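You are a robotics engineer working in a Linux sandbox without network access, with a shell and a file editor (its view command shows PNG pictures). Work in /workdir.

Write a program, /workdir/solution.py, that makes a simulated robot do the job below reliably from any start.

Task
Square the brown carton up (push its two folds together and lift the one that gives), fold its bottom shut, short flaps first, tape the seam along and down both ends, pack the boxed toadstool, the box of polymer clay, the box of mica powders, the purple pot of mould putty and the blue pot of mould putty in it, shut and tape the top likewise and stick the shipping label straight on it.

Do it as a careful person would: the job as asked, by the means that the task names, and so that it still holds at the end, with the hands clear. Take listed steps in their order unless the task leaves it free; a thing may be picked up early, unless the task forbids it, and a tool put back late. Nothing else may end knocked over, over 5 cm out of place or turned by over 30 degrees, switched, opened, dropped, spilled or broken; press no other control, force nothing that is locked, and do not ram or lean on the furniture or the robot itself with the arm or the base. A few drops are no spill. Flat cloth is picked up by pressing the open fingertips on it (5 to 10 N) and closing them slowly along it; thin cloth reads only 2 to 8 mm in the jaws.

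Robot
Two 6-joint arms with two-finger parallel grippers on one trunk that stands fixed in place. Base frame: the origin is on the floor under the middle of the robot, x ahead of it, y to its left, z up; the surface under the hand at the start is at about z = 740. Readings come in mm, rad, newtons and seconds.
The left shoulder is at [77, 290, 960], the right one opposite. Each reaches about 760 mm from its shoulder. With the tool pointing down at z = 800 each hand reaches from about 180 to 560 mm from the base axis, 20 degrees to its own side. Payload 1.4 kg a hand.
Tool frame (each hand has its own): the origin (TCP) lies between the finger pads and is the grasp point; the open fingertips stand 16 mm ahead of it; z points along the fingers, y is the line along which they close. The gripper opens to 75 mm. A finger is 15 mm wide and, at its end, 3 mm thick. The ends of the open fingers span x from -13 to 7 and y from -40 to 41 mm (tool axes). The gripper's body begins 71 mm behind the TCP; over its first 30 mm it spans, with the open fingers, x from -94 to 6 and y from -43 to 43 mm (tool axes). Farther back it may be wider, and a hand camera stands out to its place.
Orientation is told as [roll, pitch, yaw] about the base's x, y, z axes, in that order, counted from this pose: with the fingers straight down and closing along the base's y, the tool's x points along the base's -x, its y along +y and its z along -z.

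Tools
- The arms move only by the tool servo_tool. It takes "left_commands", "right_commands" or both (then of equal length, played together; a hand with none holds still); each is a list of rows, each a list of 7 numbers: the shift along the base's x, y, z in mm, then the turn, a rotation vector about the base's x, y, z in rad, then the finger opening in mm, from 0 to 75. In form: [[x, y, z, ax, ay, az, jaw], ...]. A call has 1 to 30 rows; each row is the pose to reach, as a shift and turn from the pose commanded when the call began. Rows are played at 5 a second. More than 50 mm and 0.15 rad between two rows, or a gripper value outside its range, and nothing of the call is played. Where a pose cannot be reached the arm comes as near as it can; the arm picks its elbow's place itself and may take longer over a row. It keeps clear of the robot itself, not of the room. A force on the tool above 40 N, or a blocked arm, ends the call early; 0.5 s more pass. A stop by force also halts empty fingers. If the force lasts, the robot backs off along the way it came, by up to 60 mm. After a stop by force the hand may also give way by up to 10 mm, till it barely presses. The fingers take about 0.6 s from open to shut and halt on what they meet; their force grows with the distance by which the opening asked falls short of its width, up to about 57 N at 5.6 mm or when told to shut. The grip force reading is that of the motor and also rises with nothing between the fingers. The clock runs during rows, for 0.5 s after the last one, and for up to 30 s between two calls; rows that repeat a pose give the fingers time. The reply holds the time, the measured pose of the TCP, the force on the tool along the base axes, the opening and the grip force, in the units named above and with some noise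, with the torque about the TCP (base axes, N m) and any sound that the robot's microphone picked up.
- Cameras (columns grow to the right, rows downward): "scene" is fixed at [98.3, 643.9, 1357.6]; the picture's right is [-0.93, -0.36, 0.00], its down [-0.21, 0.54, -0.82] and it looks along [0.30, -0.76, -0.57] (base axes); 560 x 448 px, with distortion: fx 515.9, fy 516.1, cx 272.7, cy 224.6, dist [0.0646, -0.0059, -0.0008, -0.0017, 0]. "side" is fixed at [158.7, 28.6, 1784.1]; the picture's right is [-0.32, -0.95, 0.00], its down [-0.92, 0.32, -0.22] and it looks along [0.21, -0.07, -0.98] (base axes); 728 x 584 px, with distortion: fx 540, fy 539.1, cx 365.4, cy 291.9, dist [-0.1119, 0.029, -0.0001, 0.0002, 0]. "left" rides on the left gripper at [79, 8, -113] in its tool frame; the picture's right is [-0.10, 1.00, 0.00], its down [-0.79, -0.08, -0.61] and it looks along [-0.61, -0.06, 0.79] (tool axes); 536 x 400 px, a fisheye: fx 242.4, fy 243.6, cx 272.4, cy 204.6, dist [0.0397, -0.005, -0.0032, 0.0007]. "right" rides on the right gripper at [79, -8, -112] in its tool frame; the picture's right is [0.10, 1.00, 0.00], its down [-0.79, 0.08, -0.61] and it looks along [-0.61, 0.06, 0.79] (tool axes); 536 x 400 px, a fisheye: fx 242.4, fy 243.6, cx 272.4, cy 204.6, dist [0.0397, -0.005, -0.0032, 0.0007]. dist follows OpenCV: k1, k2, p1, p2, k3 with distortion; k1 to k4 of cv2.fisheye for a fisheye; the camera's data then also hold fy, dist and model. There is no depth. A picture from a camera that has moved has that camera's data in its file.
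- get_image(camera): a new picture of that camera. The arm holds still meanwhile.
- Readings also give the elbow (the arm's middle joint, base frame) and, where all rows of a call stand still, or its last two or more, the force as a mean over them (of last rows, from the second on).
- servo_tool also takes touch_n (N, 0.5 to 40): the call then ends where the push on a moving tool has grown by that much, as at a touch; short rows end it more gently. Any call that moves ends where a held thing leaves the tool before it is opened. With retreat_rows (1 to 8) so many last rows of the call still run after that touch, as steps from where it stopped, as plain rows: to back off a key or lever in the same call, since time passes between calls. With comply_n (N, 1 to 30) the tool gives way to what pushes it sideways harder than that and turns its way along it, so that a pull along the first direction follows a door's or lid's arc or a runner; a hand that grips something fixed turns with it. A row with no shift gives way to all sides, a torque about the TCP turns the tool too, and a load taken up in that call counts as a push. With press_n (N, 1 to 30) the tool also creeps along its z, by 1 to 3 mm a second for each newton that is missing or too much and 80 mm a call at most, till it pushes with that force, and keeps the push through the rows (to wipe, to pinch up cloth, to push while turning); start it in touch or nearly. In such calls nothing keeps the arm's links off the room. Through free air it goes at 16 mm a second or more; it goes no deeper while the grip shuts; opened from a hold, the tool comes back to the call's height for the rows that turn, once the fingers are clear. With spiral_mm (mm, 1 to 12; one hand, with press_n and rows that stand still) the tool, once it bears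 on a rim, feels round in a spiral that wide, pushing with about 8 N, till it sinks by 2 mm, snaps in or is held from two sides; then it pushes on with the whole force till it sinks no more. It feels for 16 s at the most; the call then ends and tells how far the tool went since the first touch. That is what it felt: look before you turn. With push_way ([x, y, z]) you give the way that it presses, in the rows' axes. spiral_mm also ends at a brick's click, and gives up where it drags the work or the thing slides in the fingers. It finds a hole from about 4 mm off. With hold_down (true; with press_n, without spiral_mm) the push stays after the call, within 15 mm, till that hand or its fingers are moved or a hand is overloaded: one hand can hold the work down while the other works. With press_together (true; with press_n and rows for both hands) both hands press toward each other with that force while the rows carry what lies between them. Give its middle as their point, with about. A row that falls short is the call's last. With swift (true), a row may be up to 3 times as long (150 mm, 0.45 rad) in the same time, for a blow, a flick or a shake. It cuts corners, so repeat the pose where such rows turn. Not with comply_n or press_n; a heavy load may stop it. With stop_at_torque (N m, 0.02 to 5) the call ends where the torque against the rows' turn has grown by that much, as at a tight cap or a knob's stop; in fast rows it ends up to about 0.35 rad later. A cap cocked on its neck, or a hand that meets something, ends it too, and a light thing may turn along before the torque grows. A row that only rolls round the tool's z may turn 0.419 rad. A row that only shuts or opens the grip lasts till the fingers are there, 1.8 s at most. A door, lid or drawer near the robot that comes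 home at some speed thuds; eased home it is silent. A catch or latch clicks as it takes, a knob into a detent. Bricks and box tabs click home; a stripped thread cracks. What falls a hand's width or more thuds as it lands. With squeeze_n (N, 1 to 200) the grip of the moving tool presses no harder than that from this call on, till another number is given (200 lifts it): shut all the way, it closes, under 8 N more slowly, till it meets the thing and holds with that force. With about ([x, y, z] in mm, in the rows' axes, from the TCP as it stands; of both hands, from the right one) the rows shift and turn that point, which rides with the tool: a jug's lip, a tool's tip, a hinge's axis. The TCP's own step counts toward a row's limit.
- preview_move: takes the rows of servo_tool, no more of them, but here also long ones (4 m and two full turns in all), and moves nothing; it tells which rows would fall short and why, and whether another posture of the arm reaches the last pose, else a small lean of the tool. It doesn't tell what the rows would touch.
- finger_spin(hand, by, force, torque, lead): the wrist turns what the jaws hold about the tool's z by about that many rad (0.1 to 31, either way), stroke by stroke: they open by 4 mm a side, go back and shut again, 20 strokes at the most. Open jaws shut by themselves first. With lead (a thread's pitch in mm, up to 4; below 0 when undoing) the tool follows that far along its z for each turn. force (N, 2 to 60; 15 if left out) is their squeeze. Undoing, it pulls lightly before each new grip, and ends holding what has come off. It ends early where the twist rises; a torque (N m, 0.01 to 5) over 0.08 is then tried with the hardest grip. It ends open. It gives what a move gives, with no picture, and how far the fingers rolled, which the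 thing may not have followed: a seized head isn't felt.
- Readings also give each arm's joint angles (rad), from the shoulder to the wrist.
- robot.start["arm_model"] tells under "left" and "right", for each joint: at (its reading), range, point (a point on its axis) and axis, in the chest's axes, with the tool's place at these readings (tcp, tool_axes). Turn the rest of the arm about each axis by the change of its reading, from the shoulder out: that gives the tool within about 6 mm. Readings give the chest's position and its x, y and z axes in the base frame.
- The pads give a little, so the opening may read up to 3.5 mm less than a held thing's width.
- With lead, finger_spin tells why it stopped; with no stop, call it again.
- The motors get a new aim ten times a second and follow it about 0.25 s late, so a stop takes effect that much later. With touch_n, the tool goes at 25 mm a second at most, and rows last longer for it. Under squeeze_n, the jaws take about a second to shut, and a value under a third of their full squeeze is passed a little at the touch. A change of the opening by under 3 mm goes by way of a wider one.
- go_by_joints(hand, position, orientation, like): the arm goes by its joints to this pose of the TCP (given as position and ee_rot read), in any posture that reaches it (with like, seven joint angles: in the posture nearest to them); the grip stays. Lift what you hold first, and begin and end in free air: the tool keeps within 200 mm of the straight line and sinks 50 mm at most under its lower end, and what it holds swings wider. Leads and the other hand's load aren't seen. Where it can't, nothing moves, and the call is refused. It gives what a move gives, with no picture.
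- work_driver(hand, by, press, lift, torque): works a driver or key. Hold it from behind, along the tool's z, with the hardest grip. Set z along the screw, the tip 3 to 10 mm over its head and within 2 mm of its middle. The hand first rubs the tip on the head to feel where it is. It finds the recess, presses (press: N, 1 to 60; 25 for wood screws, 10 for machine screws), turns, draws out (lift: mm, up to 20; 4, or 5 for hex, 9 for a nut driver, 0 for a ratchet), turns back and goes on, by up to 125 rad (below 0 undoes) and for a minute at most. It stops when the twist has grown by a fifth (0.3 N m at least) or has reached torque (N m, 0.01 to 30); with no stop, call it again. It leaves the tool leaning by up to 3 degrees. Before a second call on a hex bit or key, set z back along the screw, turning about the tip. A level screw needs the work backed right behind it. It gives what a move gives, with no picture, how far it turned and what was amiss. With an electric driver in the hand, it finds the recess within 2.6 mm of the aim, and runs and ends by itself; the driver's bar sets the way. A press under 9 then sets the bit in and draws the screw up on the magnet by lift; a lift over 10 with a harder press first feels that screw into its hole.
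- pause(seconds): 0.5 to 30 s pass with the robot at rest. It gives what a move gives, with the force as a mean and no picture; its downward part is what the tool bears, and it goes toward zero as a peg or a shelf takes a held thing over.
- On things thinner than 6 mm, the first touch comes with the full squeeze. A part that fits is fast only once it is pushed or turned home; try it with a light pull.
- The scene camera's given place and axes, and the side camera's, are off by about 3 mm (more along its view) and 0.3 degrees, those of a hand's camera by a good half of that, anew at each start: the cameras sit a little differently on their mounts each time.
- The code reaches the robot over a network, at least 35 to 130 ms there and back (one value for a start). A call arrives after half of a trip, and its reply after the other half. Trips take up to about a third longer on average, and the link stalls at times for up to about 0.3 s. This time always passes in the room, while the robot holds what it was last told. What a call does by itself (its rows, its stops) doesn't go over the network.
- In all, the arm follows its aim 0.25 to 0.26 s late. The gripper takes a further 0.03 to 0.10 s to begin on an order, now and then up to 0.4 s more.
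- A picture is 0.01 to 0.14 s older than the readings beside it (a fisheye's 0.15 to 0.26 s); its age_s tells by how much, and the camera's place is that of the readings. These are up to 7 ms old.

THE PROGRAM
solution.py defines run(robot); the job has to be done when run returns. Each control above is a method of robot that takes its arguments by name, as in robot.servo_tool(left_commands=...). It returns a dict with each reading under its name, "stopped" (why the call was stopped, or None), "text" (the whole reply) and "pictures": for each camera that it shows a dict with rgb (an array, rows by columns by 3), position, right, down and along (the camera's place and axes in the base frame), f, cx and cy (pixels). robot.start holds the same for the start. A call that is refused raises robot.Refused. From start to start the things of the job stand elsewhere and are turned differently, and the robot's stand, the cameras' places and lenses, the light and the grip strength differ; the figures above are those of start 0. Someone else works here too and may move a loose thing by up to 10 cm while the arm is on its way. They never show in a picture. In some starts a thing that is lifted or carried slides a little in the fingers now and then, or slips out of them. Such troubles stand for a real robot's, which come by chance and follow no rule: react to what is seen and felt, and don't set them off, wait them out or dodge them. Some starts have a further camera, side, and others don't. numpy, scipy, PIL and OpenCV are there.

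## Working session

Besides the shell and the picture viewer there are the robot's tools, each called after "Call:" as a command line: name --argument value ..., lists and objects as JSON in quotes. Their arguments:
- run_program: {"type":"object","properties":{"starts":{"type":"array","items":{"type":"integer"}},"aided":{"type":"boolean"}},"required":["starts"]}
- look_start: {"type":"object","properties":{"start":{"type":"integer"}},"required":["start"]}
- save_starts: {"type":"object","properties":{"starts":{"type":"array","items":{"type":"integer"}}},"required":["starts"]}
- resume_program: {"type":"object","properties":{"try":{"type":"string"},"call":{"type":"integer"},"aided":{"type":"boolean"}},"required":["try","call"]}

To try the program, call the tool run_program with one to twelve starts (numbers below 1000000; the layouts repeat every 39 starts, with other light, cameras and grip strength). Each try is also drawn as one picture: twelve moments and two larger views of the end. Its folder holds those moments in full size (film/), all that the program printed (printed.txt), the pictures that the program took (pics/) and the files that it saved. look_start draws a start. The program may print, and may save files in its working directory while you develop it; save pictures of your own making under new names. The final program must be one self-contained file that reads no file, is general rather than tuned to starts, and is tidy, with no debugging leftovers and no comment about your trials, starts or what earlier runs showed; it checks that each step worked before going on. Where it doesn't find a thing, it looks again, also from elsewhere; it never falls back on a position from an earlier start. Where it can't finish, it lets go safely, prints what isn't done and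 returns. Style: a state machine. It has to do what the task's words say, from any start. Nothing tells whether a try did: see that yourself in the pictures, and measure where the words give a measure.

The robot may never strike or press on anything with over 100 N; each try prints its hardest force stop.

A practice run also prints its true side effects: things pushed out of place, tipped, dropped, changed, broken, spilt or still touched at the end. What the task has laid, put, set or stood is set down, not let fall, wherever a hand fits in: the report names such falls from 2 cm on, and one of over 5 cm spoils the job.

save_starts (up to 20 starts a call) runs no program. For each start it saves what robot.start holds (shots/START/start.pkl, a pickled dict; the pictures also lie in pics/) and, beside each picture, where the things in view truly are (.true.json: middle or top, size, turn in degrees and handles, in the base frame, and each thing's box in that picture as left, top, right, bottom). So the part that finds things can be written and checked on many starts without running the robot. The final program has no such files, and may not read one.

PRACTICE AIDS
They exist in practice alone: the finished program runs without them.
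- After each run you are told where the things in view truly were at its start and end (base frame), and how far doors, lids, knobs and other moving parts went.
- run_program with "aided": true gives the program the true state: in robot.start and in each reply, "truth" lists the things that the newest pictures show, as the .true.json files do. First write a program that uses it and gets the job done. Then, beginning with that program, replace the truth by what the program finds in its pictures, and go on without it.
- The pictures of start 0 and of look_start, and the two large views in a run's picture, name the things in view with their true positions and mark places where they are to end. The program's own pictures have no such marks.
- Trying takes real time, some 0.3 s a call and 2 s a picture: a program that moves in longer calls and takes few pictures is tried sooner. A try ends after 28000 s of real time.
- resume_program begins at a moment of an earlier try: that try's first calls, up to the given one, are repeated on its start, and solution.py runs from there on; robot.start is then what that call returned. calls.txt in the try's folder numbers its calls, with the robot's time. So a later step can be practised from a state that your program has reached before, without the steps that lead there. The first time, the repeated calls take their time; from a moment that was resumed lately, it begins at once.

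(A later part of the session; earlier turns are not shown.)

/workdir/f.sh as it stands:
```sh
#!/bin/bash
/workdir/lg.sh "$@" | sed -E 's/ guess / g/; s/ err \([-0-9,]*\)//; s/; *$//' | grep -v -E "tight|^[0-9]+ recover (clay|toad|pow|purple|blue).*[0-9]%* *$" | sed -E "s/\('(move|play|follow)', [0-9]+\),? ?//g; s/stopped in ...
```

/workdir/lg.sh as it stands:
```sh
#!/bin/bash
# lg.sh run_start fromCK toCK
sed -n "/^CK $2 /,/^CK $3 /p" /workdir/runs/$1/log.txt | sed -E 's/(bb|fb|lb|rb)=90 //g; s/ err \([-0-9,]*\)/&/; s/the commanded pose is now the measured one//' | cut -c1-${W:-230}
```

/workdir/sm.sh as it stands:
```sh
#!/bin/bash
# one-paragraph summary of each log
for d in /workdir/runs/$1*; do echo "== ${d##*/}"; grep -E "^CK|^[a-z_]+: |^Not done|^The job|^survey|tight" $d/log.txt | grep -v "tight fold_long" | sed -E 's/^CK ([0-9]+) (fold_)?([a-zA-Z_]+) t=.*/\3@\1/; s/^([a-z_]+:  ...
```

```bash
cd /workdir && sed -n 720,990p src/50_job.py
```

```text
        middle, choices = left.p if left.push.any() else top + 16 * t + 5 * Z, closing_along(n, 3)
        R = self.choose(left, [middle, middle + 30 * Z], choices, 34, (), carton.body(), passing(-120, -60), liking=firmness(choices))
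        if not left.push.any():
            self.go(left, middle + 30 * Z, R, 34)
        move({left: [(middle, R), pushing(-9.5 * Z)]}, speed=40)
        self.go(right, *roller(-150, -60)[:2], 0, speed=150)
        right.steer(PAD)
        check_grip(right, "tape gun", 8, 75)
        if not self.see_load(right, right) and self.first_time(f"the tape gun has slid at {carton.roll}"):
            raise Trouble("the tape gun has slid in the fingers")
        right.steer(PAD + (Gun.ROLLER - right.load.point) @ right.load.axes)
        if not roll((-140, -62, 0), (-120, -62, 0), (-117, -62, 5), (-117, -62, 5), (-117, -6, 5, -0.7)):
            move({right: [roller(-165, 35)]}, speed=60)
            raise Trouble("the tape does not take")
        roll((-115, 4, 3, -0.5), (-108, 11, 1.3), (-98, 12, 0.7, 1.5), (-90, 13, 0.7, 6), (-60, 13, 0.7, 6))
        move({left: [pushing(NO_PUSH), (left.p + 30 * Z + 20 * t,)]})
        beside = top + 72 * t + 60 * n + 5 * Z
        R = self.choose(left, beside, ANY_WAY, 0, (), carton.body(), passing(-60, 135), liking=-0.5 * ANY_WAY[:, 2, 2])
        self.go(left, beside + 25 * Z, R, 0)
        move({left: [(beside,), pushing(-9.5 * Z)]}, speed=50)
        along = roll((10, 13, 0.6, 6), (85, 12, 0.5, 6), (97, 12, 0.5, 5), speed=40)
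        roll((102, 11, 0.5, 4), (108, 10, 0.5, 1.5))
        for urge in (0.3, 1, 2, 3):
            roll((118, 4, urge, 0.7), (120, -8, urge, 0.4 + urge / 3))
            if right.pose()[0][2] < top[2] - 3:
                break
        depth = min(right.pose()[0][2] - top[2], -10)
        if roll((118, depth, -1, 1), (118, depth - 6, -5, 1), (118, -62, -5, 0.7)) and along:
            self.taped.add(carton.roll)
        move({right: [roller(124, -62), roller(135, -58)], left: [pushing(-9.5 * Z)]}, speed=60)
        move({left: [pushing(NO_PUSH), (left.p + 40 * Z + 30 * n,)]})
        self.go(left, *left.aside, 75)
        move({right: [roller(165, -30), roller(165, 50)]}, speed=60)
        self.lay_gun(self.gun)
        return self.inspect

    def convey(self, goal, *way):
        """Takes the carton between two fingertips on its end walls, and leads them through places (carton, across, up)."""
        start, paths = self.carton, {}
        middles = np.array([carton.origin + across * carton.frame()[2] + up * Z for carton, across, up in way])
        turns = np.array([turn(Z, carton.heading - start.heading) for carton, *_ in way])
        swept = Block(BROWN, start.origin, (217, 320, 580), turn(Z, start.heading))
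        for arm in self.rig.arms:
            outs = arm.sign * turns @ start.axes[:, 0]
            tips = middles + 112 * outs
            arm.steer(TIP)
            R = self.choose(arm, tips, ANY_WAY, 0, turns=turns,
                            liking=arm.rate(tips[:1], ANY_WAY[:, None], 0, (), [swept]) - 0.6 * ANY_WAY[:, 2, 2])
            self.go(arm, tips[0] + 23 * outs[0], R, 0)
            pushes = -4 * outs + len(self.contents) * (0.4 * Z - 0.6 * outs)
            paths[arm] = [(tips[0],), *[(p, M @ R, None, push) for p, M, push in zip(tips, turns, pushes)],
                          (), pushing(NO_PUSH), (tips[-1] + 30 * outs[-1],)]
        self.confirm(start, *self.rig.arms)
        self.rig.move(paths, speed=30)
        self.carton = goal
        return self.inspect

    def place_carton(self):
        """Brings the carton back to where the hands can work on it."""
        start, goal = self.carton, self.sited(self.carton)
        up = start.middle[2] - TABLE + 15
        return self.convey(goal, (start, 0, up), (start, 0, up + 8), (goal, 0, up + 8), (goal, 0, up))

    def turn_over(self):
        """Lifts the carton from below and beside its middle so that it rolls over, and rolls it upright on the table."""
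        start = self.carton
        goal = self.sited(Carton(roll=UPRIGHT, corner=start.corner))
        return self.convey(goal, (start, -35, 85), (start, -25, 110), (start, -10, 135), *[(start, -10, 160)] * 6,
                           (goal, -70, 160), (goal, -70, 136), (goal, -20, 130), (goal, 15, 112), (goal, 25, 88))

    # ------------------------------------------------------------ packing

    def flare_flaps(self):
        """Pulls opposite flaps apart, which makes room for a hand between them."""
        for pair in ((FAR, NEAR), (LEFT, RIGHT)):
            carton, paths, others = self.carton, {}, None
            self.stand_back(self.left)
            for arm, k in zip((self.right, self.left), pair[::-1]):
                arm.steer(TIP)
                aside = 35 * arm.sign * carton.axes[:, 0] * (k in (FAR, NEAR))
                (first, _), (touch, _), (last, out) = (carton.on_flap(k, a, 56, -7) for a in (getattr(carton, k) + 18, getattr(carton, k), -30))
                stroke = np.array([first + 35 * Z, first, last]) + aside
                R = self.choose(arm, stroke, ANY_WAY, 0, (), carton.with_flap(k, -45).looks(), others, liking=-ANY_WAY[:, 2, 2])
                others = all_of(arm.balls(arm.angles(p, R), 0) for p in stroke)
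                self.go(arm, stroke[0], R, 0)
                paths[arm] = [(stroke[1],), (touch + aside,), (stroke[2], None, None, 4 * out), (), (),
                              (stroke[1], None, None, NO_PUSH), (stroke[0],)]
            self.confirm(carton, *self.rig.arms)
            self.rig.move(paths, speed=40)
            self.carton = carton.with_flap(pair[0], -14).with_flap(pair[1], -14)
        return self.inspect

    def plan_slots(self):
        """Places along and across the carton, in the order of packing."""
        clay, toadstool, mica = sorted((item for item in self.items if not item.round), key=lambda item: item.size[0])
        pots = sorted((item for item in self.items if item.round), key=lambda item: norm(item.top - self.right.base))
        return {clay.name: (-66, 33), toadstool.name: (-61, -32), mica.name: (45, -26),
                pots[0].name: (70, 34), pots[1].name: (5, 35)}

    def grips(self, arm, item, taking, but=None):
        """For each of HOLDS on an item, the best pose of a hand and its rating."""
        inside = item.level > TABLE
        blocks = self.carton.looks() + ([b for thing in self.packed for b in thing.blocks()] if inside else self.room(but) + self.trunk(15)[:1])
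        offs = (0,) if item.round else (-14, -7, 0, 7, 14) if taking else (-4, 0, 4)
        yaws = [a + b for a in (0, 180) for b in ((0,) if not item.round else range(-20, 21, 5) if inside else range(0, 180, 15))]
        yaw, off, side = np.radians([(item.heading + a, b, c) for a in yaws for b in offs for c in (-15, -8, 0, 8, 15)]).T
        axes = about(2, yaw + off) @ about(0, side) @ about(1, -np.radians(HOLDS[:, :1])) @ DOWN
        points = item.top - 10 * Z + HOLDS[:, 1:, None] * (0 if item.round else item.size[0]) * about(2, yaw)[:, :, 0]
        strokes = points.reshape(-1, 1, 3) + np.outer((0, 35, 70, 110) if inside else (0, 55), Z)
        other = self.rig.other(arm)
        score = arm.rate(strokes, axes.reshape(-1, 1, 3, 3), item.width + (7 if inside else 20), blocks, (),
                         None if inside else [part[-9:] for part in other.balls(other.angles(*other.aside))]).reshape(len(HOLDS), -1)
        score = np.minimum(score + 0.2 * inside, 0.9) - (0.3 if inside else 1) * abs(side) - abs(off)
        best = np.arange(len(HOLDS)), score.argmax(1)
        return score[best], list(zip(points[best], axes[best]))

    def transfer_plan(self, arm, takes, puts):
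        """The best pair of grips to take an item and to set it down; it may be tilted a little in between."""
        tilt, shift = np.moveaxis(abs(HOLDS[:, None] - HOLDS), -1, 0)
        score = (np.minimum.outer(takes[0], puts[0]) + 0.2 * np.add.outer(takes[0], puts[0])) / 1.4 - (tilt / 22) ** 2 - 50 * shift
        i, j = np.unravel_index(score.argmax(), score.shape)
        return Transfer(score[i, j], arm, takes[1][i], puts[1][j])

    def free_spots(self, item, arm):
        """Free places on the table for an item, the handiest for an arm first."""
        x, y = np.mgrid[200:640:15, -380:380:15].reshape(2, -1)
        spots = np.column_stack([x, y, np.full(x.shape, TABLE + 20)])
        free = gaps(spots, 0, self.around(item) + self.carton.blocks())
        good = (free > item.size[0] / 2 + 30) & (self.table.margin(spots) > 45)
        spots, cost = spots[good], (abs(norm((spots - arm.base)[:, :2]) - 400) - 2 * np.minimum(free, 110))[good]
        cost += 3 * np.maximum(norm((spots - self.rig.other(arm).base)[:, :2]) - 580, 0)
        for _ in range(8):
            if len(spots):
                spot = spots[cost.argmin()]
                spots, cost = (part[norm(spots - spot) > 50] for part in (spots, cost))
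                for a in (0,) if item.round else (0, -45, 45, 90):
                    yield replace(item, x=spot[0], y=spot[1], heading=bearing(spot - arm.base) + a)

    def way_in(self, item, slot):
        """Where to put an item next and how: into its slot, or else where a hand can take it anew for that."""
        arms = self.rig.arms
        takes, puts = ({arm: self.grips(arm, thing, thing is item, item) for arm in arms} for thing in (item, slot))
        best = max((self.transfer_plan(arm, takes[arm], puts[arm]) for arm in arms), key=lambda plan: plan.score)
        packer, goal, worth = max(arms, key=lambda arm: puts[arm][0].max()), slot, best.score + 0.25
        for spot in self.free_spots(item, packer):
            if worth > min(0.55, puts[packer][0].max()):
                break
            second = self.transfer_plan(packer, self.grips(packer, spot, True, item), puts[packer])
            for arm in arms:
                if min(second.score, takes[arm][0].max()) > worth:
                    first = self.transfer_plan(arm, takes[arm], self.grips(arm, spot, False, item))
                    if min(first.score, second.score) > worth:
                        best, goal, worth = first, spot, min(first.score, second.score)
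        if worth < -0.5:
            raise Trouble(f"no grip takes the {item.name} into the carton")
        return best, goal

    def pack(self):
        """Puts the next item into its slot, or else to where it can be taken for that."""
        item = next(item for name in self.slots for item in self.items if item.name == name)
        (along, across), (top, t, n) = self.slots[item.name], self.carton.frame()
        x, y, _ = top + along * t + across * n
        plan, goal = self.way_in(item, replace(item, x=x, y=y, heading=self.carton.heading, level=TABLE + 8))
        print(item.name, plan.arm.side, "%.2f" % plan.score, goal.top, plan.take[1][:, 2], plan.put[1][:, 2])  # DEBUG
        self.take(plan.arm, item, *plan.take)
        self.lay(plan.arm, goal, *plan.put)
        self.note(self.see(goal, self.eyes.look(plan.arm), 0.4) or goal)
        return self.inspect

    # ------------------------------------------------------------ the label

    def label_goals(self):
        """The label lengthwise on the far top flap, as the leaflet shows it, either way round."""
        top, _, n = self.carton.frame()
        x, y, level = top + 32 * n + 2 * Z
        return [Label(x, y, self.carton.heading + angle, level) for angle in (180, 0)]

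    def label_hold(self, goal, others=None, lean=0.0):
        """The pose in which the left hand holds the label down."""
        self.left.steer(TIP)
        _, t, n = self.carton.frame()
        p = goal.at(28 * X) + 12 * n
        return p, self.choose(self.left, [p, p + 30 * Z], ANY_WAY, 0, (), self.carton.body(), others,
                              liking=-ANY_WAY[:, :, 2] @ (0.6 * n + 0.5 * Z + lean * t))

    def rate_laying(self, goal, points, axes):
        """Rates pinches on the label, given in its frame, for laying it down and sliding off it."""
        strokes = goal.at(points[:, None] + [(30, 0, 100), (0, 0, 6), (-30, 0, 14)])
        axes = goal.axes @ turn(Y, LABEL_DIP) @ axes[:, None]
        holders = [self.left.balls(self.left.angles(*self.label_hold(goal, lean=lean)), 0) for lean in (-0.7, 0, 0.7)]
        sliding = [self.right.rate(strokes[:, 1:], axes, 8, self.room(), self.carton.body(), holder) for holder in holders]
        return np.minimum(self.right.rate(strokes[:, :1], axes, 0, self.room()), np.max(sliding, 0))

    def take_label(self):
        """Pinches the label's free end and peels it off the printer."""
        arm = self.right
        printer = self.printer = self.find(self.printer)
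        label = Label(printer.x, printer.y, printer.heading, TABLE + 75)
        yaw, pitch, side = np.mgrid[-75:76:5, 5:30:4, -1:2:2].reshape(3, -1)
        axes, hanging = (np.array([tool_axes(turn(Z, a) @ turn(Y, b) @ X, y=s * Z) for a, b, s in zip(yaw, slope, side)])
                         for slope in (pitch, 0 * pitch))
        points = np.column_stack([-44 - 3 * abs(sin(yaw)), -14 * sin(yaw), 0 * yaw])
        strokes = label.at(np.stack([points - 45 * axes[:, :, 2] * (1, 1, 0), points, points + 80 * Z], 1))
        arm.steer(TIP)
        score = np.minimum(arm.rate(strokes, label.axes @ axes[:, None], 50, self.room(printer) + self.carton.blocks()),
                           np.max([self.rate_laying(goal, points, hanging) for goal in self.label_goals()], 0))
        best = (np.minimum(score, 0.7) - abs(yaw) / 200 - abs(pitch - 20) / 100).argmax()
        print("  label %.2f" % score[best], yaw[best], pitch[best], side[best])  # DEBUG
        self.stand_back(self.left)
        self.go(arm, strokes[best, 0], label.axes @ axes[best], 50)
        p = strokes[best, 1] + self.confirm(printer, arm).origin - printer.origin
        self.rig.move({arm: [(p,), ()] + jaws(0) + [(p + 90 * Z,)]}, speed=35)
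        snap(self, "peeled", ("right", "scene"))  # DEBUG
        arm.carry(label, points[best], hanging[best])
        return self.lay_label

    def lay_label(self):
        """Lets the label's far end down first, and holds it with a fingertip while the fingers slide off the near end."""
        left, right, move = self.left, self.right, self.rig.move
        right.steer(TIP)
        goal = max(self.label_goals(), key=lambda goal: self.rate_laying(goal, right.load.point[None], right.load.axes[None]))
        u, dipped = goal.axes[:, 0], goal.axes @ turn(Y, LABEL_DIP)
        self.go(right, goal.at(right.load.point) + 30 * u + 105 * Z, dipped @ right.load.axes, 0, speed=150)
        if not self.see_load(right, left, right):
            right.load = Load()
            raise Trouble("the label is not in the fingers")
        end = goal.at(right.load.point * (1, 1, 0)) + 5 * Z
        move({right: [(end + (98 - 98 * cos(a)) * u + 98 * sin(a) * Z, dipped @ right.load.axes)
                      for a in np.linspace(LABEL_DIP, 0, 5)]}, speed=30)
        snap(self, "laid", ("right", "scene"))  # DEBUG
        self.label, right.load = goal, Load()
        off = end - 30 * u + 8 * Z
        p, R = self.label_hold(goal, right.swept([(end, right.R), (off, right.R)]))
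        self.go(left, p + 30 * Z, R, 0)
        move({left: [(p + 2 * Z,), pushing(-6 * Z)]}, speed=40)
        move({right: jaws(8) + [(off,)]}, speed=20)
        move({left: [pushing(NO_PUSH), (p + 30 * Z,)]})
        snap(self, "out", ("right", "scene"))  # DEBUG
        return self.inspect

    def smooth_label(self):
        """Rubs the label down from its middle to both ends, with two fingertips side by side."""
        label = self.see(self.label, self.eyes.look(*self.rig.arms))
        if not label:
            self.label = None
            raise Trouble("the label is not on the carton")
        self.label, arm, choices = label, self.right, closing_along(label.axes[:, 1], 3)
        arm.steer(TIP)
        ends = label.at(np.outer((50, -50), X) + 2 * Z)
        R = self.choose(arm, ends, choices, 50, (), self.carton.body(), liking=-choices[:, 2, 2])
        self.go(arm, label.at(30 * Z), R, 16)
        for jaw in (16, 52):
            for end in ends:
                rubs = [(p, None, None, -force * Z) for p in np.linspace(ends.mean(0), end, 4) for force in (2.5, 8, 8, 2.5)]
                self.rig.move({arm: [(label.at(15 * Z), None, jaw), *rubs, pushing(NO_PUSH), (end + 15 * Z,)]}, speed=30)
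        snap(self, "rubbed")  # DEBUG
        self.smoothed = True
        return self.inspect


def run(robot):
    Job(robot).run()
```

```bash
cd /workdir && ./sm.sh 088_start35; grep -B1 ^TROUBLE runs/088_start35/log.txt | cut -c1-420; cat src/20_arm.py
```

```text
== 088_start35
survey (401,-136,90) - 0.76 - - - - - - - park_gun@76 square@99 stand_up@126 short@144 short@174 long@208 press@242 tape@252 [[tape: stopped in row 19 (right hand): the arm was blocked; the commanded pose is now the measured one]] recover@292 park_gun@330 turn_over@357 stand_up@383 flare@403 pack@433 [[pack: the box of polymer clay has moved]] recover@440 pack@465 [[pack: the box of polymer clay has moved]] recover@473 pack@498 [[pack: the box of polymer clay has moved]] recover@505 pack@530 pack@567 pack@601 [[pack: the box of mica powders has moved]] recover@608 pack@636 pack@674 pack@713 short@752 short@783 long@813 press@844 tape@854 [[tape: stopped in row 12 (right hand): the arm was blocked; the commanded pose is now the measured one]] recover@893 [[recover: stopped in row 5 (right hand): the arm was blocked; the commanded pose is now the measured one]] recover@899 take_label@933 lay_label@952 [[lay_label: the label is not in the fingers]] recover@960 take_label@981 lay_label@1000 [[lay_label: the label is not in the fingers]] recover@1008 take_label@1029 lay_label@1048 smooth_label@1070 return_gun@1100 finish@1116 None@1117 The job is done. 

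tape: stopped in row 19 (right hand): the arm was blocked; the commanded pose is now the measured one
TROUBLE [('tape', 1918), ('lay_gun', 1850), ('lay', 1796), ('go', 1368), ('follow', 497), ('play', 535)] snap+stopped in rstopped in row 19 (right hand): the arm was blocked; the commanded pose is now the measured one
--
pack: the box of polymer clay has moved
TROUBLE [('pack', 2049), ('take', 1781), ('confirm', 1472)] 
--
pack: the box of polymer clay has moved
TROUBLE [('pack', 2049), ('take', 1781), ('confirm', 1472)] 
--
pack: the box of polymer clay has moved
TROUBLE [('pack', 2049), ('take', 1781), ('confirm', 1472)] 
--
pack: the box of mica powders has moved
TROUBLE [('pack', 2049), ('take', 1781), ('confirm', 1472)] 
--
tape: stopped in row 12 (right hand): the arm was blocked; the commanded pose is now the measured one
TROUBLE [('tape', 1918), ('lay_gun', 1850), ('lay', 1796), ('go', 1368), ('follow', 497), ('play', 535)] snap+stopped in rstopped in row 12 (right hand): the arm was blocked; the commanded pose is now the measured one
--
recover: stopped in row 5 (right hand): the arm was blocked; the commanded pose is now the measured one
TROUBLE [('recover', 1289), ('let_go', 1268), ('move', 488), ('play', 535)] stopped in rstopped in row 5 (right hand): the arm was blocked; the commanded pose is now the measured one
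--
lay_label: the label is not in the fingers
TROUBLE [('lay_label', 2110)] 
--
lay_label: the label is not in the fingers
TROUBLE [('lay_label', 2110)] 
# ---------------------------------------------------------------- the arms

TIP, PAD = vec(-3, 0, 16), vec(-3, 0, 4)
FULL_SQUEEZE = 200
# The hand as balls (x, y, z, radius) in the tool frame; a finger's y counts from its inner face.
FINGER = np.array([(-8, 2, 14, 2), (2, 2, 14, 2), (0, 3, 0, 4), (-1, 5, -15, 5), (-4, 8, -32, 8), (-8, 12, -54, 12),
                   (-20, 3, 1, 4), (-33, 4, -13, 5), (-46, 6, -28, 7), (-62, 10, -44, 10), (-83, 12, -57, 12),
                   (-18, 6, -20, 7), (-25, 10, -40, 10), (-45, 12, -55, 12)], float)
PALM = np.array([(x, y, -76, 12) for x in (-83, -58, -32, -6) for y in (-30, 30)]
                + [(-83, 0, -76, 12), (-6, 0, -76, 12), (-88, 0, -97, 12), (-45, 0, -105, 29), (-45, 0, -140, 29),
                   (-44, 0, -170, 29), (84, 8, -119, 16)] + [(x, 3 + x / 14, -121, 7) for x in range(-6, 66, 11)], float)
# What a hand carries: the thing as it lay, the point and the tool's axes of the grip in the thing's frame, and in the
# tool frame its mass (kg), where that acts, and its shape as balls.
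Load = namedtuple("Load", "thing point axes mass middle balls", defaults=(None, None, None, 0.0, TIP, np.zeros((0, 4))))


class Arm:
    """One soft arm: its calibration, its shape, and the pose that it was last sent to."""
    FRICTION = vec(4, 10, 9, 7, 8, 7) / 1000
    STIFFNESS = vec(80, 80, 80, 10, 10, 10)
    FLEX = vec(0, 0.9, 0.9, 4.6, 4, 4) / 1000
    PLAY = vec(2.5, 0.6, 0.3, 0.3, 1.3, 1) / 1000
    idle = astray = False
    berth = 0

    def __init__(self, start, side):
        self.side = side
        self.chain = self.nominal = Chain(start, side)
        self.sign, self.base = self.chain.sign, self.chain.base
        self.aside = vec(310, 470 * self.sign, 1080), turn(Z, 35 * self.sign) @ turn(Y, -40) @ DOWN
        self.offset, self.way = np.zeros(6), np.zeros(6)
        self.load, self.point = Load(), TIP
        self.read(start)
        self.jaw, self.sent = self.width, self.read_pose
        self.rest_where_it_is()

    def read(self, reply):
        s = self.side
        self.q = np.array(reply[s + "_joint angles"])[Chain.JOINTS]
        self.read_pose = (np.array(reply[s + "_position"]),
                          Rotation.from_euler("xyz", reply[s + "_ee_rot"]).as_matrix() @ DOWN)
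        self.force = np.array(reply[s + "_contact_force"])
        self.width = reply[s + "_grip_width"]

    def rest_where_it_is(self):
        self.push = NO_PUSH
        self.aim = self.true_angles()
        self.p, self.R = self.pose()

    def calibrate(self, error):
        """Takes over the offsets of the six joints and the errors of the base."""
        self.aim = self.aim + error[:6] - self.offset
        self.offset, self.chain = error[:6], self.nominal.moved(error[6:])
        self.p, self.R = self.pose(self.aim)

    def torques(self, q, push):
        """Joint torques (N m) from the arm's own weight, and from its load and from what it pushes on."""
        p, R, o, axes = self.chain.forward(q)
        middles = np.array([(o[1] + o[2]) / 2, (o[2] + o[3]) / 2, (o[3] + o[4]) / 2, o[5], p + R @ vec(-44, 0, -100),
                            p + R @ self.load.middle, p + R @ self.point])
        forces = np.vstack([np.outer([1.3, 1.0, 0.45, 0.4, 0.6, self.load.mass], -9.8 * Z), -push])
        each = (np.cross(middles[:, None] - o, forces[:, None]) * axes).sum(-1) / 1000
        return np.tril(each[:5], 1).sum(0), each[5:].sum(0)

    def true_angles(self):
        return self.q + self.offset + self.FLEX * sum(self.torques(self.q, self.push)) - self.PLAY * self.way

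    def pose(self, q=None):
        """Where the steered point truly is, and the tool's axes."""
        p, R = self.chain.forward(self.true_angles() if q is None else q)[:2]
        return p + R @ self.point, R

    def lag(self):
        return self.p - self.pose()[0]

    def steer(self, point):
        """Make this point of the tool frame the one that waypoints refer to."""
        self.p, self.point = self.p + self.R @ (point - self.point), point

    def steer_upper_tip(self, R, jaw):
        """Steers the fingertip that is foremost when the hand leans out to its own side."""
        self.steer(vec(5 if R[2, 0] < -0.02 else -3, -self.sign * (jaw / 2 + 3), 16))

    def carry(self, thing, point, axes):
        """From now on a thing is in the hand; the steered point and the tool's axes are given in the thing's frame."""
        balls = np.column_stack([self.point + (thing.balls[:, :3] - point) @ axes, thing.balls[:, 3]])
        self.load = Load(thing, point, axes, thing.mass, self.point + (thing.balance - point) @ axes, balls)

    def held(self):
        """The thing in the hand, as it hangs there."""
        p, R = self.pose()
        posture = R @ self.load.axes.T
        x, y, level = p - posture @ self.load.point
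        return replace(self.load.thing, x=x, y=y, heading=0, level=level, posture=posture)

    def angles(self, p, R):
        return self.chain.inverse(p - R @ self.point, R)

    def slack(self, q):
        return self.chain.slack(q - self.offset)

    def eased(self, p, R):
        """The tool's axes, tilted no more than it takes to reach a place."""
        return NUDGES[np.minimum(self.slack(self.angles(p, NUDGES @ R)), 0).argmax()] @ R

    def strain(self, q, push):
        """How far a push bends the arm; from 1 on, the robot takes it for blocked at the end of a call."""
        p, R = self.chain.forward(np.array([q, q - self.torques(q, push)[1] / self.STIFFNESS]))[:2]
        return max(norm(p[0] - p[1]) / 100, norm(rotvec(R[0] @ R[1].T)) / 0.3)

    def command(self, q, push):
        """The pose to send so that the arm truly comes to these angles and pushes there with that force."""
        self.way = np.clip(self.way + (q - self.aim) / 0.004, -1, 1)
        self.aim = q
        own, outer = self.torques(q, push)
        q = q - self.offset - self.FLEX * (own + outer) + (self.FRICTION + self.PLAY) * self.way - outer / self.STIFFNESS
        return self.nominal.forward(np.clip(q, self.chain.low - 0.02, self.chain.high + 0.02))[:2]

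    def hand_balls(self, jaw):
        finger = FINGER + vec(0, jaw / 2, 0, 0)
        return np.vstack([finger, finger * vec(1, -1, 1, 1), PALM * vec(1, self.sign, 1, 1), self.load.balls])

    def balls(self, q=None, jaw=None):
        """Centres and radii of balls that fill the hand, its load and the arm."""
        p, R, o, axes = self.chain.forward(self.aim if q is None else q)
        hand = self.hand_balls(self.width if jaw is None else jaw)
        shoulder, elbow, pitch, wrist = np.moveaxis(o[..., 1:5, :], -2, 0)
        side = self.sign * axes[..., 4, :]
        crank = elbow + 0.24 * np.cross(pitch - elbow, axes[..., 2, :])
        limb = ([(wrist + 62 * side, 39), ((wrist + pitch) / 2 + 35 * side, 38), (pitch, 42), (elbow, 72)]
                + [(crank + t * (pitch - crank), 60 - 28 * t) for t in (0, 0.2, 0.4, 0.6, 0.8)]
                + [(shoulder + t * (elbow - shoulder), 56) for t in (0.55, 0.78)])
        centres = np.concatenate([p[..., None, :] + hand[:, :3] @ np.swapaxes(R, -1, -2),
                                  np.stack([c for c, _ in limb], -2)], -2)
        return centres, np.r_[hand[:, 3], [r for _, r in limb]]

    def swept(self, poses):
        """The balls of several poses together."""
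        return all_of(self.balls(self.angles(p, R)) for p, R in poses)

    def room_wanted(self):
        """The gap that each ball should keep: little at the fingertips, whose place is best known."""
        hand = self.hand_balls(0)
        return np.r_[np.clip(0.15 * norm(hand[:, :3] - self.point), 3, 16), np.full(11, 22)]

    def rate(self, points, axes, jaw, blocks, touched=(), others=None):
        """Rates strokes, given as points (T, 3) or (N, T, 3) and tool axes (N, T, 3, 3): 1 is roomy, 0 just possible.

        The balls at the steered point may meet the touched blocks. others are the other arm's balls."""
        q = self.angles(points, axes)
        score = self.slack(q).min(-1) / 0.25
        able = np.flatnonzero(score > 0)
        score[score <= 0] -= 100
        if len(able):
            centres, radii = self.balls(q[able], jaw)
            wanted = self.room_wanted()
            gap = gaps(centres, radii, blocks)
            far = wanted > 3
            gap[..., far] = np.minimum(gap[..., far], gaps(centres[..., far, :], radii[far], touched))
            if others is not None:
                gap = np.minimum(gap, gaps_between(centres, radii, *others) - np.maximum(wanted, 12) - self.berth * far)
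            score[able] = np.minimum(score[able], (gap / wanted).min((-1, -2)))
        return np.minimum(score, 0.9 + 0.1 * score)

    def route(self, goal, jaw, blocks, others):
        """Joint angles to pass on the way to a goal so that the arm keeps clear; None if there are none."""
        start, steps = self.aim, np.linspace(0, 1, 9)[:, None]
        weights = vec(450, 450, 400, 260, 200, 120)

        def gap(q):
            centres, radii = self.balls(q, jaw)
            return np.minimum(gaps(centres, radii, blocks), gaps_between(centres, radii, *others) - 20 - self.berth)

        at_ends = gap(np.array([start, goal]))

        def cost(vias):
            nodes = np.concatenate([np.tile(start, (len(vias), 1, 1)), vias, np.tile(goal, (len(vias), 1, 1))], 1)
            legs = np.diff(nodes, axis=1)
            q = (nodes[:, :-1, None] + steps * legs[:, :, None]).reshape(len(vias), -1, 6)
            wanted = np.minimum(at_ends[0] + 0.1 * norm((q - start) * weights)[..., None] - 2,
                                at_ends[1] + 0.1 * norm((q - goal) * weights)[..., None] - 2)
            lack = np.maximum(np.minimum(wanted, 28) - gap(q), 0).max(-1)
            wrist = self.chain.forward(q)[2][..., 4, :] - self.base
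            overhead = np.maximum(np.maximum(150 - norm(wrist[..., :2]), wrist[..., 2] - 370), 0)
            return norm(legs * weights).sum(-1) + 60 * lack.max(-1) + (10 * lack + 5 * overhead).sum(-1), lack.max(-1)

        best = np.array([(2 * start + goal) / 3, (start + 2 * goal) / 3])
        (least,), (lack,) = cost(best[None])
        ends = [self.pose(q) for q in (start, goal)]
        for attempt, spread in enumerate((110, 80, 50, 30, 20, 150, 60, 30, 15)):
            if lack < 1 or (attempt == 5 and lack < 12):
                break
            vias = best + RANDOM.normal(size=(50, 2, 6)) * spread / weights * (RANDOM.random((50, 2, 1)) < 0.8)
            if attempt == 0:
                raised = [[self.angles(p + up * Z - back * R[:, 2], R) for p, R in ends]
                          for up in (0, 50, 100, 160, 230) for back in (0, 60, 130)]
                vias = np.concatenate([vias, raised])
            vias = np.clip(vias, self.chain.low + self.offset + vec(0, 0, 0.25, 0.1, 0.2, 0.1), self.chain.high + self.offset - 0.15)
            costs, lacks = cost(vias)
            k = costs.argmin()
            if costs[k] < least:
                best, least, lack = vias[k], costs[k], lacks[k]
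        return [*best, goal] if lack < 24 else None


class Rig:
    """Both arms, moved together."""

    def __init__(self, robot):
        self.robot, self.heard, self.squeeze = robot, "", FULL_SQUEEZE
        self.left, self.right = self.arms = [Arm(robot.start, s) for s in ("left", "right")]

    def other(self, arm):
        return self.right if arm is self.left else self.left

    def take(self, reply):
        for arm in self.arms:
            arm.read(reply)
        self.heard += "".join(line for line in reply["text"].splitlines() if line.startswith("heard"))
        return reply

    def wait(self, seconds):
        self.take(self.robot.pause(seconds=seconds))

    def move(self, paths, speed=100, spin=0.5):
        """Straight moves. paths maps arms to waypoints (place, axes, jaw, push); what is None or left out stays."""
        rows = {arm: [] for arm in paths}
        last = {arm: (arm.p, arm.R, arm.jaw, arm.push) for arm in paths}
        for i in range(max(map(len, paths.values()))):
            goals, count = {}, 1
            for arm, path in paths.items():
                given = tuple(path[min(i, len(path) - 1)]) + (None,) * 4
                goal = goals[arm] = [old if new is None else new for old, new in zip(last[arm], given)]
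                goal[1] = arm.eased(*goal[:2])
                if i >= len(path) - 1:
                    goal[3] = goal[3] / max(1, arm.strain(arm.angles(*goal[:2]), goal[3]) / 0.85)
                count = max(count, math.ceil(5 * max(norm(goal[0] - last[arm][0]) / speed,
                                                     norm(rotvec(goal[1] @ last[arm][1].T)) / spin,
                                                     norm(goal[3] - last[arm][3]) / 6)))
            for arm, (p, R, jaw, push) in goals.items():
                p0, R0, jaw0, push0 = last[arm]
                for t in np.arange(1, count + 1) / count:
                    q = arm.angles(p0 + t * (p - p0), rot(t * rotvec(R @ R0.T)) @ R0)
                    if arm.slack(q) < -0.08:
                        raise Trouble(f"the {arm.side} hand cannot reach {p.round()}")
                    rows[arm].append((q, jaw0 + t * (jaw - jaw0), push0 + t * (push - push0)))
            last = goals
        self.play(rows)

    def follow(self, arm, route, jaw, speed):
        """Takes an arm through a list of joint angles."""
        rows, q0, speed = [], arm.aim, speed / (1 + arm.load.mass)
        for q in route:
            count = math.ceil(5 * max(norm(arm.pose(q)[0] - arm.pose(q0)[0]) / speed, norm(q - q0) * 250 / speed, 0.1))
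            rows += [(q0 + t * (q - q0), jaw if rows else arm.jaw, NO_PUSH) for t in np.arange(1, count + 1) / count]
            q0 = q
        self.play({arm: rows})

    def play(self, rows):
        """Plays rows (joint angles, jaw, push), cut into calls that the robot accepts."""
        arms = list(rows)
        queue = list(zip(*[[arm.command(q, push) + (arm.strain(q, push), jaw) for q, jaw, push in rows[arm]]
                           for arm in arms]))
        for arm in arms:
            q, arm.jaw, arm.push = rows[arm][-1]
            (arm.p, arm.R), arm.idle = arm.pose(q), False
        fine, before = [], [arm.sent for arm in arms]
        while queue:
            steps = [(row[0] - p, rotvec(row[1] @ R.T)) for row, (p, R) in zip(queue[0], before)]
            if any(norm(shift) > 48 or norm(twist) > 0.14 for shift, twist in steps):
                queue.insert(0, [(p + shift / 2, rot(twist / 2) @ R, *row[2:])
                                 for (shift, twist), (p, R), row in zip(steps, before, queue[0])])
            else:
                fine.append(queue.pop(0))
                before = [row[:2] for row in fine[-1]]
        while fine:
            count = next((i for i, pair in enumerate(fine) if i == 30
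                          or any(norm(rotvec(row[1] @ arm.sent[1].T)) > 1.2 for row, arm in zip(pair, arms))), len(fine))
            if count < len(fine):
                count = next((i for i in range(count, 0, -1) if all(row[2] < 0.8 for row in fine[i - 1])), count)
            batch, fine = fine[:count], fine[count:]
            reply = self.take(self.robot.servo_tool(squeeze_n=self.squeeze, **{
                arm.side + "_commands": [np.r_[p - arm.sent[0], rotvec(R @ arm.sent[1].T), np.clip(jaw, 0, 75)].tolist()
                                         for p, R, _, jaw in column] for arm, column in zip(arms, zip(*batch))}))
            for arm, row in zip(arms, batch[-1]):
                arm.sent = row[:2]
            note(self, reply, batch[-1])  # DEBUG
            if reply["stopped"] or "out of reach" in reply["text"]:
                for arm in self.arms:
                    arm.sent, arm.astray = arm.read_pose, True
                    arm.rest_where_it_is()
                self.resync()
                if "would meet" in reply["text"]:
                    raise Crowded("an arm comes too near the robot itself")
                raise Trouble(reply["stopped"] or "a pose is out of reach")

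    def resync(self):
        """After a call that fell short, makes the poses reached the commanded ones; in tight places that has to wait."""
        for arm in self.arms:
            if arm.astray:
                reply, pose = self.take(self.robot.pause(seconds=0.5)), arm.read_pose
                with suppress(self.robot.Refused):
                    self.take(self.robot.go_by_joints(hand=arm.side, **{
                        name: list(reply[f"{arm.side}_{reading}"])
                        for name, reading in (("position", "position"), ("orientation", "ee_rot"), ("like", "joint angles"))}))
                    arm.sent, arm.astray = pose, False
                arm.rest_where_it_is()
```

```bash
cd /workdir && ls runs/088_start35 | head -8; ls runs/088_start35/film runs/088_start35/pics | head -30; sed -n '283,296p;885,902p' runs/088_start35/calls.txt | cut -c1-260; cat /tmp/sv1.txt /tmp/sv2.txt
```

```text
calls.txt
ck_1000.pkl
ck_1008.pkl
ck_1029.pkl
ck_1048.pkl
ck_1070.pkl
ck_1100.pkl
ck_1116.pkl
runs/088_start35/film:
00_0s.png
01_547s.png
02_995s.png
03_1135s.png
04_1251s.png
05_1459s.png
06_1592s.png
07_1659s.png
08_1709s.png
09_1740s.png
10_1889s.png
11_1911s.png

runs/088_start35/pics:
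000_left.json
000_left.png
000_right.json
000_right.png
000_scene.json
000_scene.png
000_side.json
000_side.png
005_scene.json
005_scene.png
006_right.json
006_right.png
007_left.json
007_left.png
008_side.json
283 502.1 s servo_tool
284 505.3 s servo_tool
285 506.3 s servo_tool
286 509.2 s servo_tool
287 514.9 s servo_tool
288 519.8 s servo_tool
289 520.9 s pause
290 521.7 s go_by_joints
291 522.8 s pause
292 523.7 s go_by_joints
293 524.9 s pause
294 526.5 s servo_tool
295 528.2 s servo_tool
296 529.8 s servo_tool
885 1517.5 s servo_tool
886 1519.1 s servo_tool
887 1522.0 s servo_tool
888 1524.9 s servo_tool
889 1528.4 s servo_tool
890 1529.6 s pause
891 1530.4 s go_by_joints
892 1531.5 s pause
893 1532.3 s go_by_joints
894 1533.5 s pause
895 1535.6 s servo_tool
896 1536.7 s pause
897 1537.6 s go_by_joints
898 1538.7 s pause
899 1539.5 s go_by_joints
900 1540.7 s pause
901 1542.3 s servo_tool
902 1544.0 s servo_tool
```

```bash
cd /workdir && cat dev/g1.py dev/dry.py dev/gaphook.py; sed -n 1,140p src/30_things.py
```

```text
import os; os.environ['OMP_NUM_THREADS']=os.environ['OPENBLAS_NUM_THREADS']='1'
import sys; sys.path.insert(0,'/workdir')
import solution as S
from solution import *
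S.DRY=True
def ck(f): return unpack_state(open(f,'rb').read())[0]
def name(a,i):
    hb=a.hand_balls(a.width); return hb[i].round().tolist() if i<len(hb) else 'limb%d'%(i-len(hb))
if __name__=='__main__':
  for f in sys.argv[1:]:
    j=ck(f); print(f,show(j.carton))
    for which in ('true','aim'):
        (c1,r1),(c2,r2)=[a.balls(a.true_angles() if which=='true' else a.aim) for a in j.rig.arms]
        d=norm(c1[:,None]-c2)-r1[:,None]-r2
        for k in np.argsort(d.ravel())[:3]:
            i,k=np.unravel_index(k,d.shape); print('  ',which,'%.0f'%d[i,k],name(j.left,i),name(j.right,k),c2[k])
        g=gaps(c2,r2,TRUNK[:3]); print('   trunk',g.min(),name(j.right,g.argmin()),'slack',j.right.slack(j.right.aim), np.degrees(j.right.true_angles()-j.right.aim), np.degrees(j.right.aim))
import os; os.environ['OMP_NUM_THREADS']=os.environ['OPENBLAS_NUM_THREADS']='1'
import sys,pickle,numpy as np,time,base64
sys.path.insert(0,'/workdir'); import solution as S
class Fake:
    class Refused(Exception): pass
    def __init__(s):
        s.start=pickle.load(open(f'/workdir/shots/1/start.pkl','rb')); s.r=dict(s.start); s.r['text']='heard: rip'
        s.ch={}; s.cmd={}; s.q={}
        for d in S.unpack_state(base64.b64decode(S.STATE),None)[0].rig.arms: s.ch[d.side]=d.nominal; s.cmd[d.side]=d.sent; s.r[d.side+"_joint angles"]=np.insert(d.q,2,0)
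    def servo_tool(s,**k):
        for a in s.ch:
            if a+'_commands' in k:
                p,R=s.cmd[a]; arm=getattr(S.JOB[0],a)
                for row in k[a+'_commands']:
                    s.cmd[a]=(p+row[:3],S.rot(row[3:6])@R)
                s.q[a]=arm.aim-arm.offset-arm.FLEX*sum(arm.torques(arm.aim,arm.push))
                s.r[a+'_joint angles']=np.insert(s.q[a],2,0); s.r[a+'_grip_width']=row[6]; s.r[a+'_position']=s.cmd[a][0]
                s.r[a+'_ee_rot']=S.Rotation.from_matrix(s.cmd[a][1]@S.DOWN).as_euler('xyz'); n=len(k[a+'_commands'])
        s.r['time']+=n/5+.5
        return dict(s.r)
    def pause(s,seconds): s.r['time']+=seconds; return dict(s.r)
    def get_image(s,camera):
        j=S.JOB[0]; c=j.eyes.cameras[camera]; v=S.View.__new__(S.View); v.p,R=c.place(c.arm and c.arm.true_angles(),0*c.error)
        things=[j.table,j.carton,*j.things(),*j.packed]+[j.label]*bool(j.label) if j.slots else s.world
        for a in j.rig.arms:
            if a.load.thing:
                p,M=a.pose(); M=M@a.load.axes.T; x,y,z=p-M@a.load.point; things.append(S.replace(a.load.thing,x=x,y=y,level=z,heading=0,posture=M))
        col=v.cast(c.grid.reshape(-1,3)@R.T,[b for t in things for b in t.looks()])[0].reshape(c.grid.shape[:2])
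        pal=np.array([np.exp([S.TINTS.get(k,[(0,0)])[0][0],0,S.TINTS.get(k,[(0,0)])[0][1]])*{S.WHITE:200,S.DARK:40,S.UNSEEN:60}.get(k,105)-8 for k in range(11)])
        return dict(pictures={camera:dict(rgb=S.cv2.resize(np.uint8(pal[col]),c.shape))})
    def preview_move(s,**k): return dict(s.r)
    def go_by_joints(s,**k): return dict(s.r)
files=[os.path.abspath(f) for f in sys.argv[1:]]; os.makedirs('/tmp/dry',exist_ok=True); os.chdir('/tmp/dry'); S.DRY=True; S.check_grip=lambda *a:0
for ck in files:
    print('==',ck[9:]); S.STATE=base64.b64encode(open(ck,'rb').read()); f=Fake()
    if os.environ.get('RENDER'):
        S.RENDER=True; st=S.unpack_state(open(ck,'rb').read(),S.Counted(f,0,{})); j=st[0]
        if os.environ['RENDER']=='2':
            f.world=[j.table,j.carton,*j.things()]; S.STATE=base64.b64encode(S.pack_state((S.Job(j.rig.robot),'survey',0,{},0)))
    t=time.time(); S.run(f); print('time %d cpu %d'%(f.r['time'],time.time()-t))
_play=Rig.play
def _nm(a,i):
    hb=a.hand_balls(a.width); return ('load' if i>=len(hb)-len(a.load.balls) else 'h')+str(hb[i,:3].round().astype(int).tolist()).replace(' ','') if i<len(hb) else 'limb%d'%(i-len(hb))
def play(s,rows):
    n=len(next(iter(rows.values()))); best=(1e9,)
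    for i in range(n):
        B=[]
        for a in s.arms:
            q,jaw,push=rows[a][i] if a in rows else (a.aim,a.jaw,a.push)
            B.append(a.balls(q-a.torques(q,push)[1]/a.STIFFNESS,jaw))
        (c1,r1),(c2,r2)=B; d=norm(c1[:,None]-c2)-r1[:,None]-r2
        nl=len(s.right.load.balls)
        if nl: d[:,-11-nl:-11]=999
        a,b=np.unravel_index(d.argmin(),d.shape); best=min(best,(d.min(),i+1,a,b))
    f=sys._getframe(1)
    while f.f_code.co_name in('move','follow','go','roll'): f=f.f_back
    if best[0]<45 and f.f_code.co_name in WATCH: print('  gap',f.f_code.co_name,f.f_lineno,'%.0f row %d/%d'%(best[0],best[1],n),_nm(s.left,best[2]),_nm(s.right,best[3]))
    _play(s,rows)
Rig.play=play
WATCH=('tape','lay')
# ---------------------------------------------------------------- the things of the job

TABLE = 740.0
SIDES = LEFT, RIGHT, FAR, NEAR = "left", "right", "far", "near"
LYING, BOTTOM_UP, ON_ITS_BACK, UPRIGHT = 0, 90, 180, 270
DARK, TEAL, BROWN, ORANGE, YELLOW, RED, GREEN, BLUE, PURPLE, WHITE, UNSEEN = range(11)
TRUNK = [(Block, (0, 0, 790), vec(334, 940, 200)), (Drum, (-57, 0, 1200), vec(80, 80, 700)),
         (Drum, (60, 300, 890), vec(140, 140, 200)), (Drum, (60, -300, 890), vec(140, 140, 200))]
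STAND = Block(DARK, *TRUNK[0][1:])
UNEXPLORED = [Block(DARK, (600, 0, TABLE), (1000, 2000, 200))]


@dataclass(eq=False)
class Thing:
    """Something of known shape. PARTS lists its solids: kind, colour, middle, size and orientation in its own frame."""
    x: float = 0.0
    y: float = 0.0
    heading: float = 0.0
    level: float = TABLE
    pitch: float = 0.0
    roll: float = 0.0
    posture: np.ndarray = field(default_factory=LEVEL.copy)
    PARTS = ()
    name, squeeze = "", FULL_SQUEEZE

    @cached_property
    def axes(self):
        return turn(Z, self.heading) @ turn(Y, self.pitch) @ turn(X, self.roll) @ self.posture

    @property
    def origin(self):
        return vec(self.x, self.y, self.level)

    middle = origin

    def at(self, point):
        return self.origin + point @ self.axes.T

    def close_to(self, other):
        return norm(self.origin - other.origin) < 12 and cos(self.heading - other.heading) > cos(8)

    def riding(self, before, after):
        """Where it is when what it stands in has moved."""
        angle = after.heading - before.heading
        x, y, _ = after.origin + turn(Z, angle) @ (self.origin - before.origin)
        return replace(self, x=x, y=y, heading=self.heading + angle)

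    def solids(self, parts):
        axes = self.axes
        return [kind(colour, self.at(middle), size, axes @ own) for kind, colour, middle, size, own in parts]

    def looks(self):
        """The solids by which it is recognised."""
        return self.solids(self.PARTS)

    def blocks(self):
        """The solids that the arms keep clear of."""
        return self.looks()

    def bulk(self):
        """The solids by which it is searched for."""
        return self.looks()

    def postures(self):
        """The ways in which it may lie after a mishap, each with the turns to be tried."""
        return [(self, range(0, 360, 8))]


class Table(Thing):
    """The table top, from its front left corner on."""
    PARTS = [(Block, TEAL, (330, -440, -0.5), (660, 880, 1), LEVEL)]

    def blocks(self):
        return self.solids([(Block, TEAL, (500, -900, -100), (1000, 1800, 200), LEVEL)])

    def margin(self, points):
        """How far points lie within its edges."""
        ahead, left, _ = np.moveaxis((points - self.origin) @ self.axes, -1, 0)
        return np.minimum(ahead, 440 - abs(left + 440))

    def bears(self, points):
        return self.margin(points) > 0


class Leaflet(Thing):
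    """The instructions on their stand."""
    PARTS = [(Block, WHITE, (-29, 0, 132.5), (2, 420, 297), turn(Y, 27))]


class Printer(Thing):
    """The label printer, from the middle of the label on it; the label's free end points against the heading."""
    PARTS = [(Block, DARK, (30.6, 0, 36), (108, 118, 72), LEVEL), (Block, WHITE, (0, 0, 75), (115.5, 76.8, 0.5), LEVEL)]
    name = "label printer"

    def blocks(self):
        return self.solids([(Block, DARK, (26, 0, 37), (118, 120, 74), LEVEL)])


class Label(Thing):
    PARTS = [(Block, WHITE, (0, 0, 0), (115.5, 76.8, 0.5), LEVEL)]
    name, mass, balance = "label", 0.0, 0 * Z
    balls = np.array([(x, y, -10, 25) for x in (0, 40) for y in (-20, 20)], float)


@dataclass(eq=False)
class Carton(Thing):
    """The opened carton, with the angle between its walls and how far the four flaps at its upper end are folded in.
    Its axes point toward its left end, toward its bottom, and across."""
    corner: float = 90.0
    left: float = 0.0
    right: float = 0.0
    far: float = 0.0
    near: float = 0.0
    name = "carton"

    @property
    def middle(self):
        below = 127 if self.roll < ON_ITS_BACK else 52.5
        return vec(self.x, self.y, TABLE + (75 * sin(self.corner) + 3.5) * abs(cos(self.roll)) + below * abs(sin(self.roll)))

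    @property
    def up(self):
        """The direction toward the end that is worked on."""
        return self.axes[:, 1] * (1 if self.roll < ON_ITS_BACK else -1)

    @property
    def across(self):
        """The direction of the short walls."""
        return self.axes @ vec(-cos(self.corner), 0, sin(self.corner)) * (1 if self.roll < ON_ITS_BACK else -1)

    def frame(self):
        """The middle of the upper end, the direction toward the left end, and that toward the far side."""
        t = self.axes[:, 0]
        return self.middle + 50.5 * Z, t, np.cross(t, Z)

    def side(self, k):
        """A wall's middle, its outward normal and its width."""
        t, bottom, _ = self.axes.T
        offset, along, width = (107 * t, self.across, 154) if k in (LEFT, RIGHT) else (77 * self.across, t, 214)
        offset = offset if k in (LEFT, FAR) else -offset
```

```bash
cd /workdir && ls runs/088_start35/pics | grep png | sed -n '75,110p' | tr '\n' ' '; ./f.sh 088_start35 242 357
```

```text
1092_right.png 1093_left.png 1094_side.png 1105_scene.png 1106_right.png 1107_left.png 1108_side.png 1110_scene.png 1111_right.png 1112_left.png 1113_side.png 112_scene.png 1135_scene.png 1136_right.png 1137_left.png 1138_side.png 113_right.png 1141_scene.png 1142_right.png 1143_side.png 114_side.png 1152_scene.png 1153_right.png 1154_side.png 118_scene.png 119_right.png 120_left.png 121_side.png 125_scene.png 126_right.png 127_left.png 128_side.png 149_scene.png 150_right.png 151_left.png 152_side.png CK 242 press_long_flaps t=414
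26 confirm carton r90(428,-105,133)c90[90,90,48,54] g(-1,-2,-1,1,0,-2,0,0) err - 176/206/0% 
27 pressed   l(0,-1,2)w34 r(-3,-1,0)w75 
28 confirm carton r90(426,-105,133)c90[48,90,88,86] g(1,-1,-1,0,42,0,2,4) err - 150/185/0% 
CK 252 tape t=427
29 confirm gun (390,-493,10) g(1,0,0,0) err - 162/200/0% 
30 see_load gun (582,-234,0) g(1,1,0,1) err - 80/122/0% 
  in hand [-0.3 -0.2 -0.5] [-0.2 -0.7  0. ]
31 roll-118,0,-6   l(-1,0,2)w34 r(1,-1,0)w22 riprip
32 roll-61,-1,13   l(0,0,2)w34 r(0,-2,0)w22 riprip
33 roll96,1,13   l(0,0,0)w0 r(1,0,1)w22 ripripriprip
34 roll113,0,2   l(0,0,0)w0 r(-4,5,-7)w22 
35 roll126,0,-13   l(0,0,0)w0 r(-4,5,-6)w22 
36 roll115,-5,-65   l(1,0,0)w0 r(-2,-5,-4)w22 riprip
tape: stopped in row 19 (right hand): the arm was blocked
TROUBLE [('tape', 1918), ('lay_gun', 1850), ('lay', 1796), ('go', 1368), ] snap+
37 trouble   l(0,0,0)w75 r(0,0,0)w22 
CK 292 recover t=523
38 put   l(-3,-2,0)w75 r(5,-3,7)w22 
39 find carton r90(425,-107,132)c90[90,90,90,90] g(1,2,1,-1,0,0,0,0) err - 207/260/0% 
40 recover gun (404,-496,11) g(-14,4,-1,0) err - 163/197/0% 
42 find clay (488,206,85) g(-1,0,0,0) err - 116/146/6% 
CK 330 park_gun t=586
  park 1.09 (404,-496,11) (411,-492,15)
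47 confirm gun (404,-497,11) g(0,1,0,0) err - 123/162/0% 
48 put   l(-2,1,-1)w75 r(-2,0,1)w22 
49 confirm gun (410,-493,14) g(1,1,0,0) err - 115/164/0% 
50 find carton r90(424,-108,132)c90[90,90,90,90] g(1,1,0,0,0,0,0,0) err - 203/260/0% 
CK 357 turn_over t=625
```

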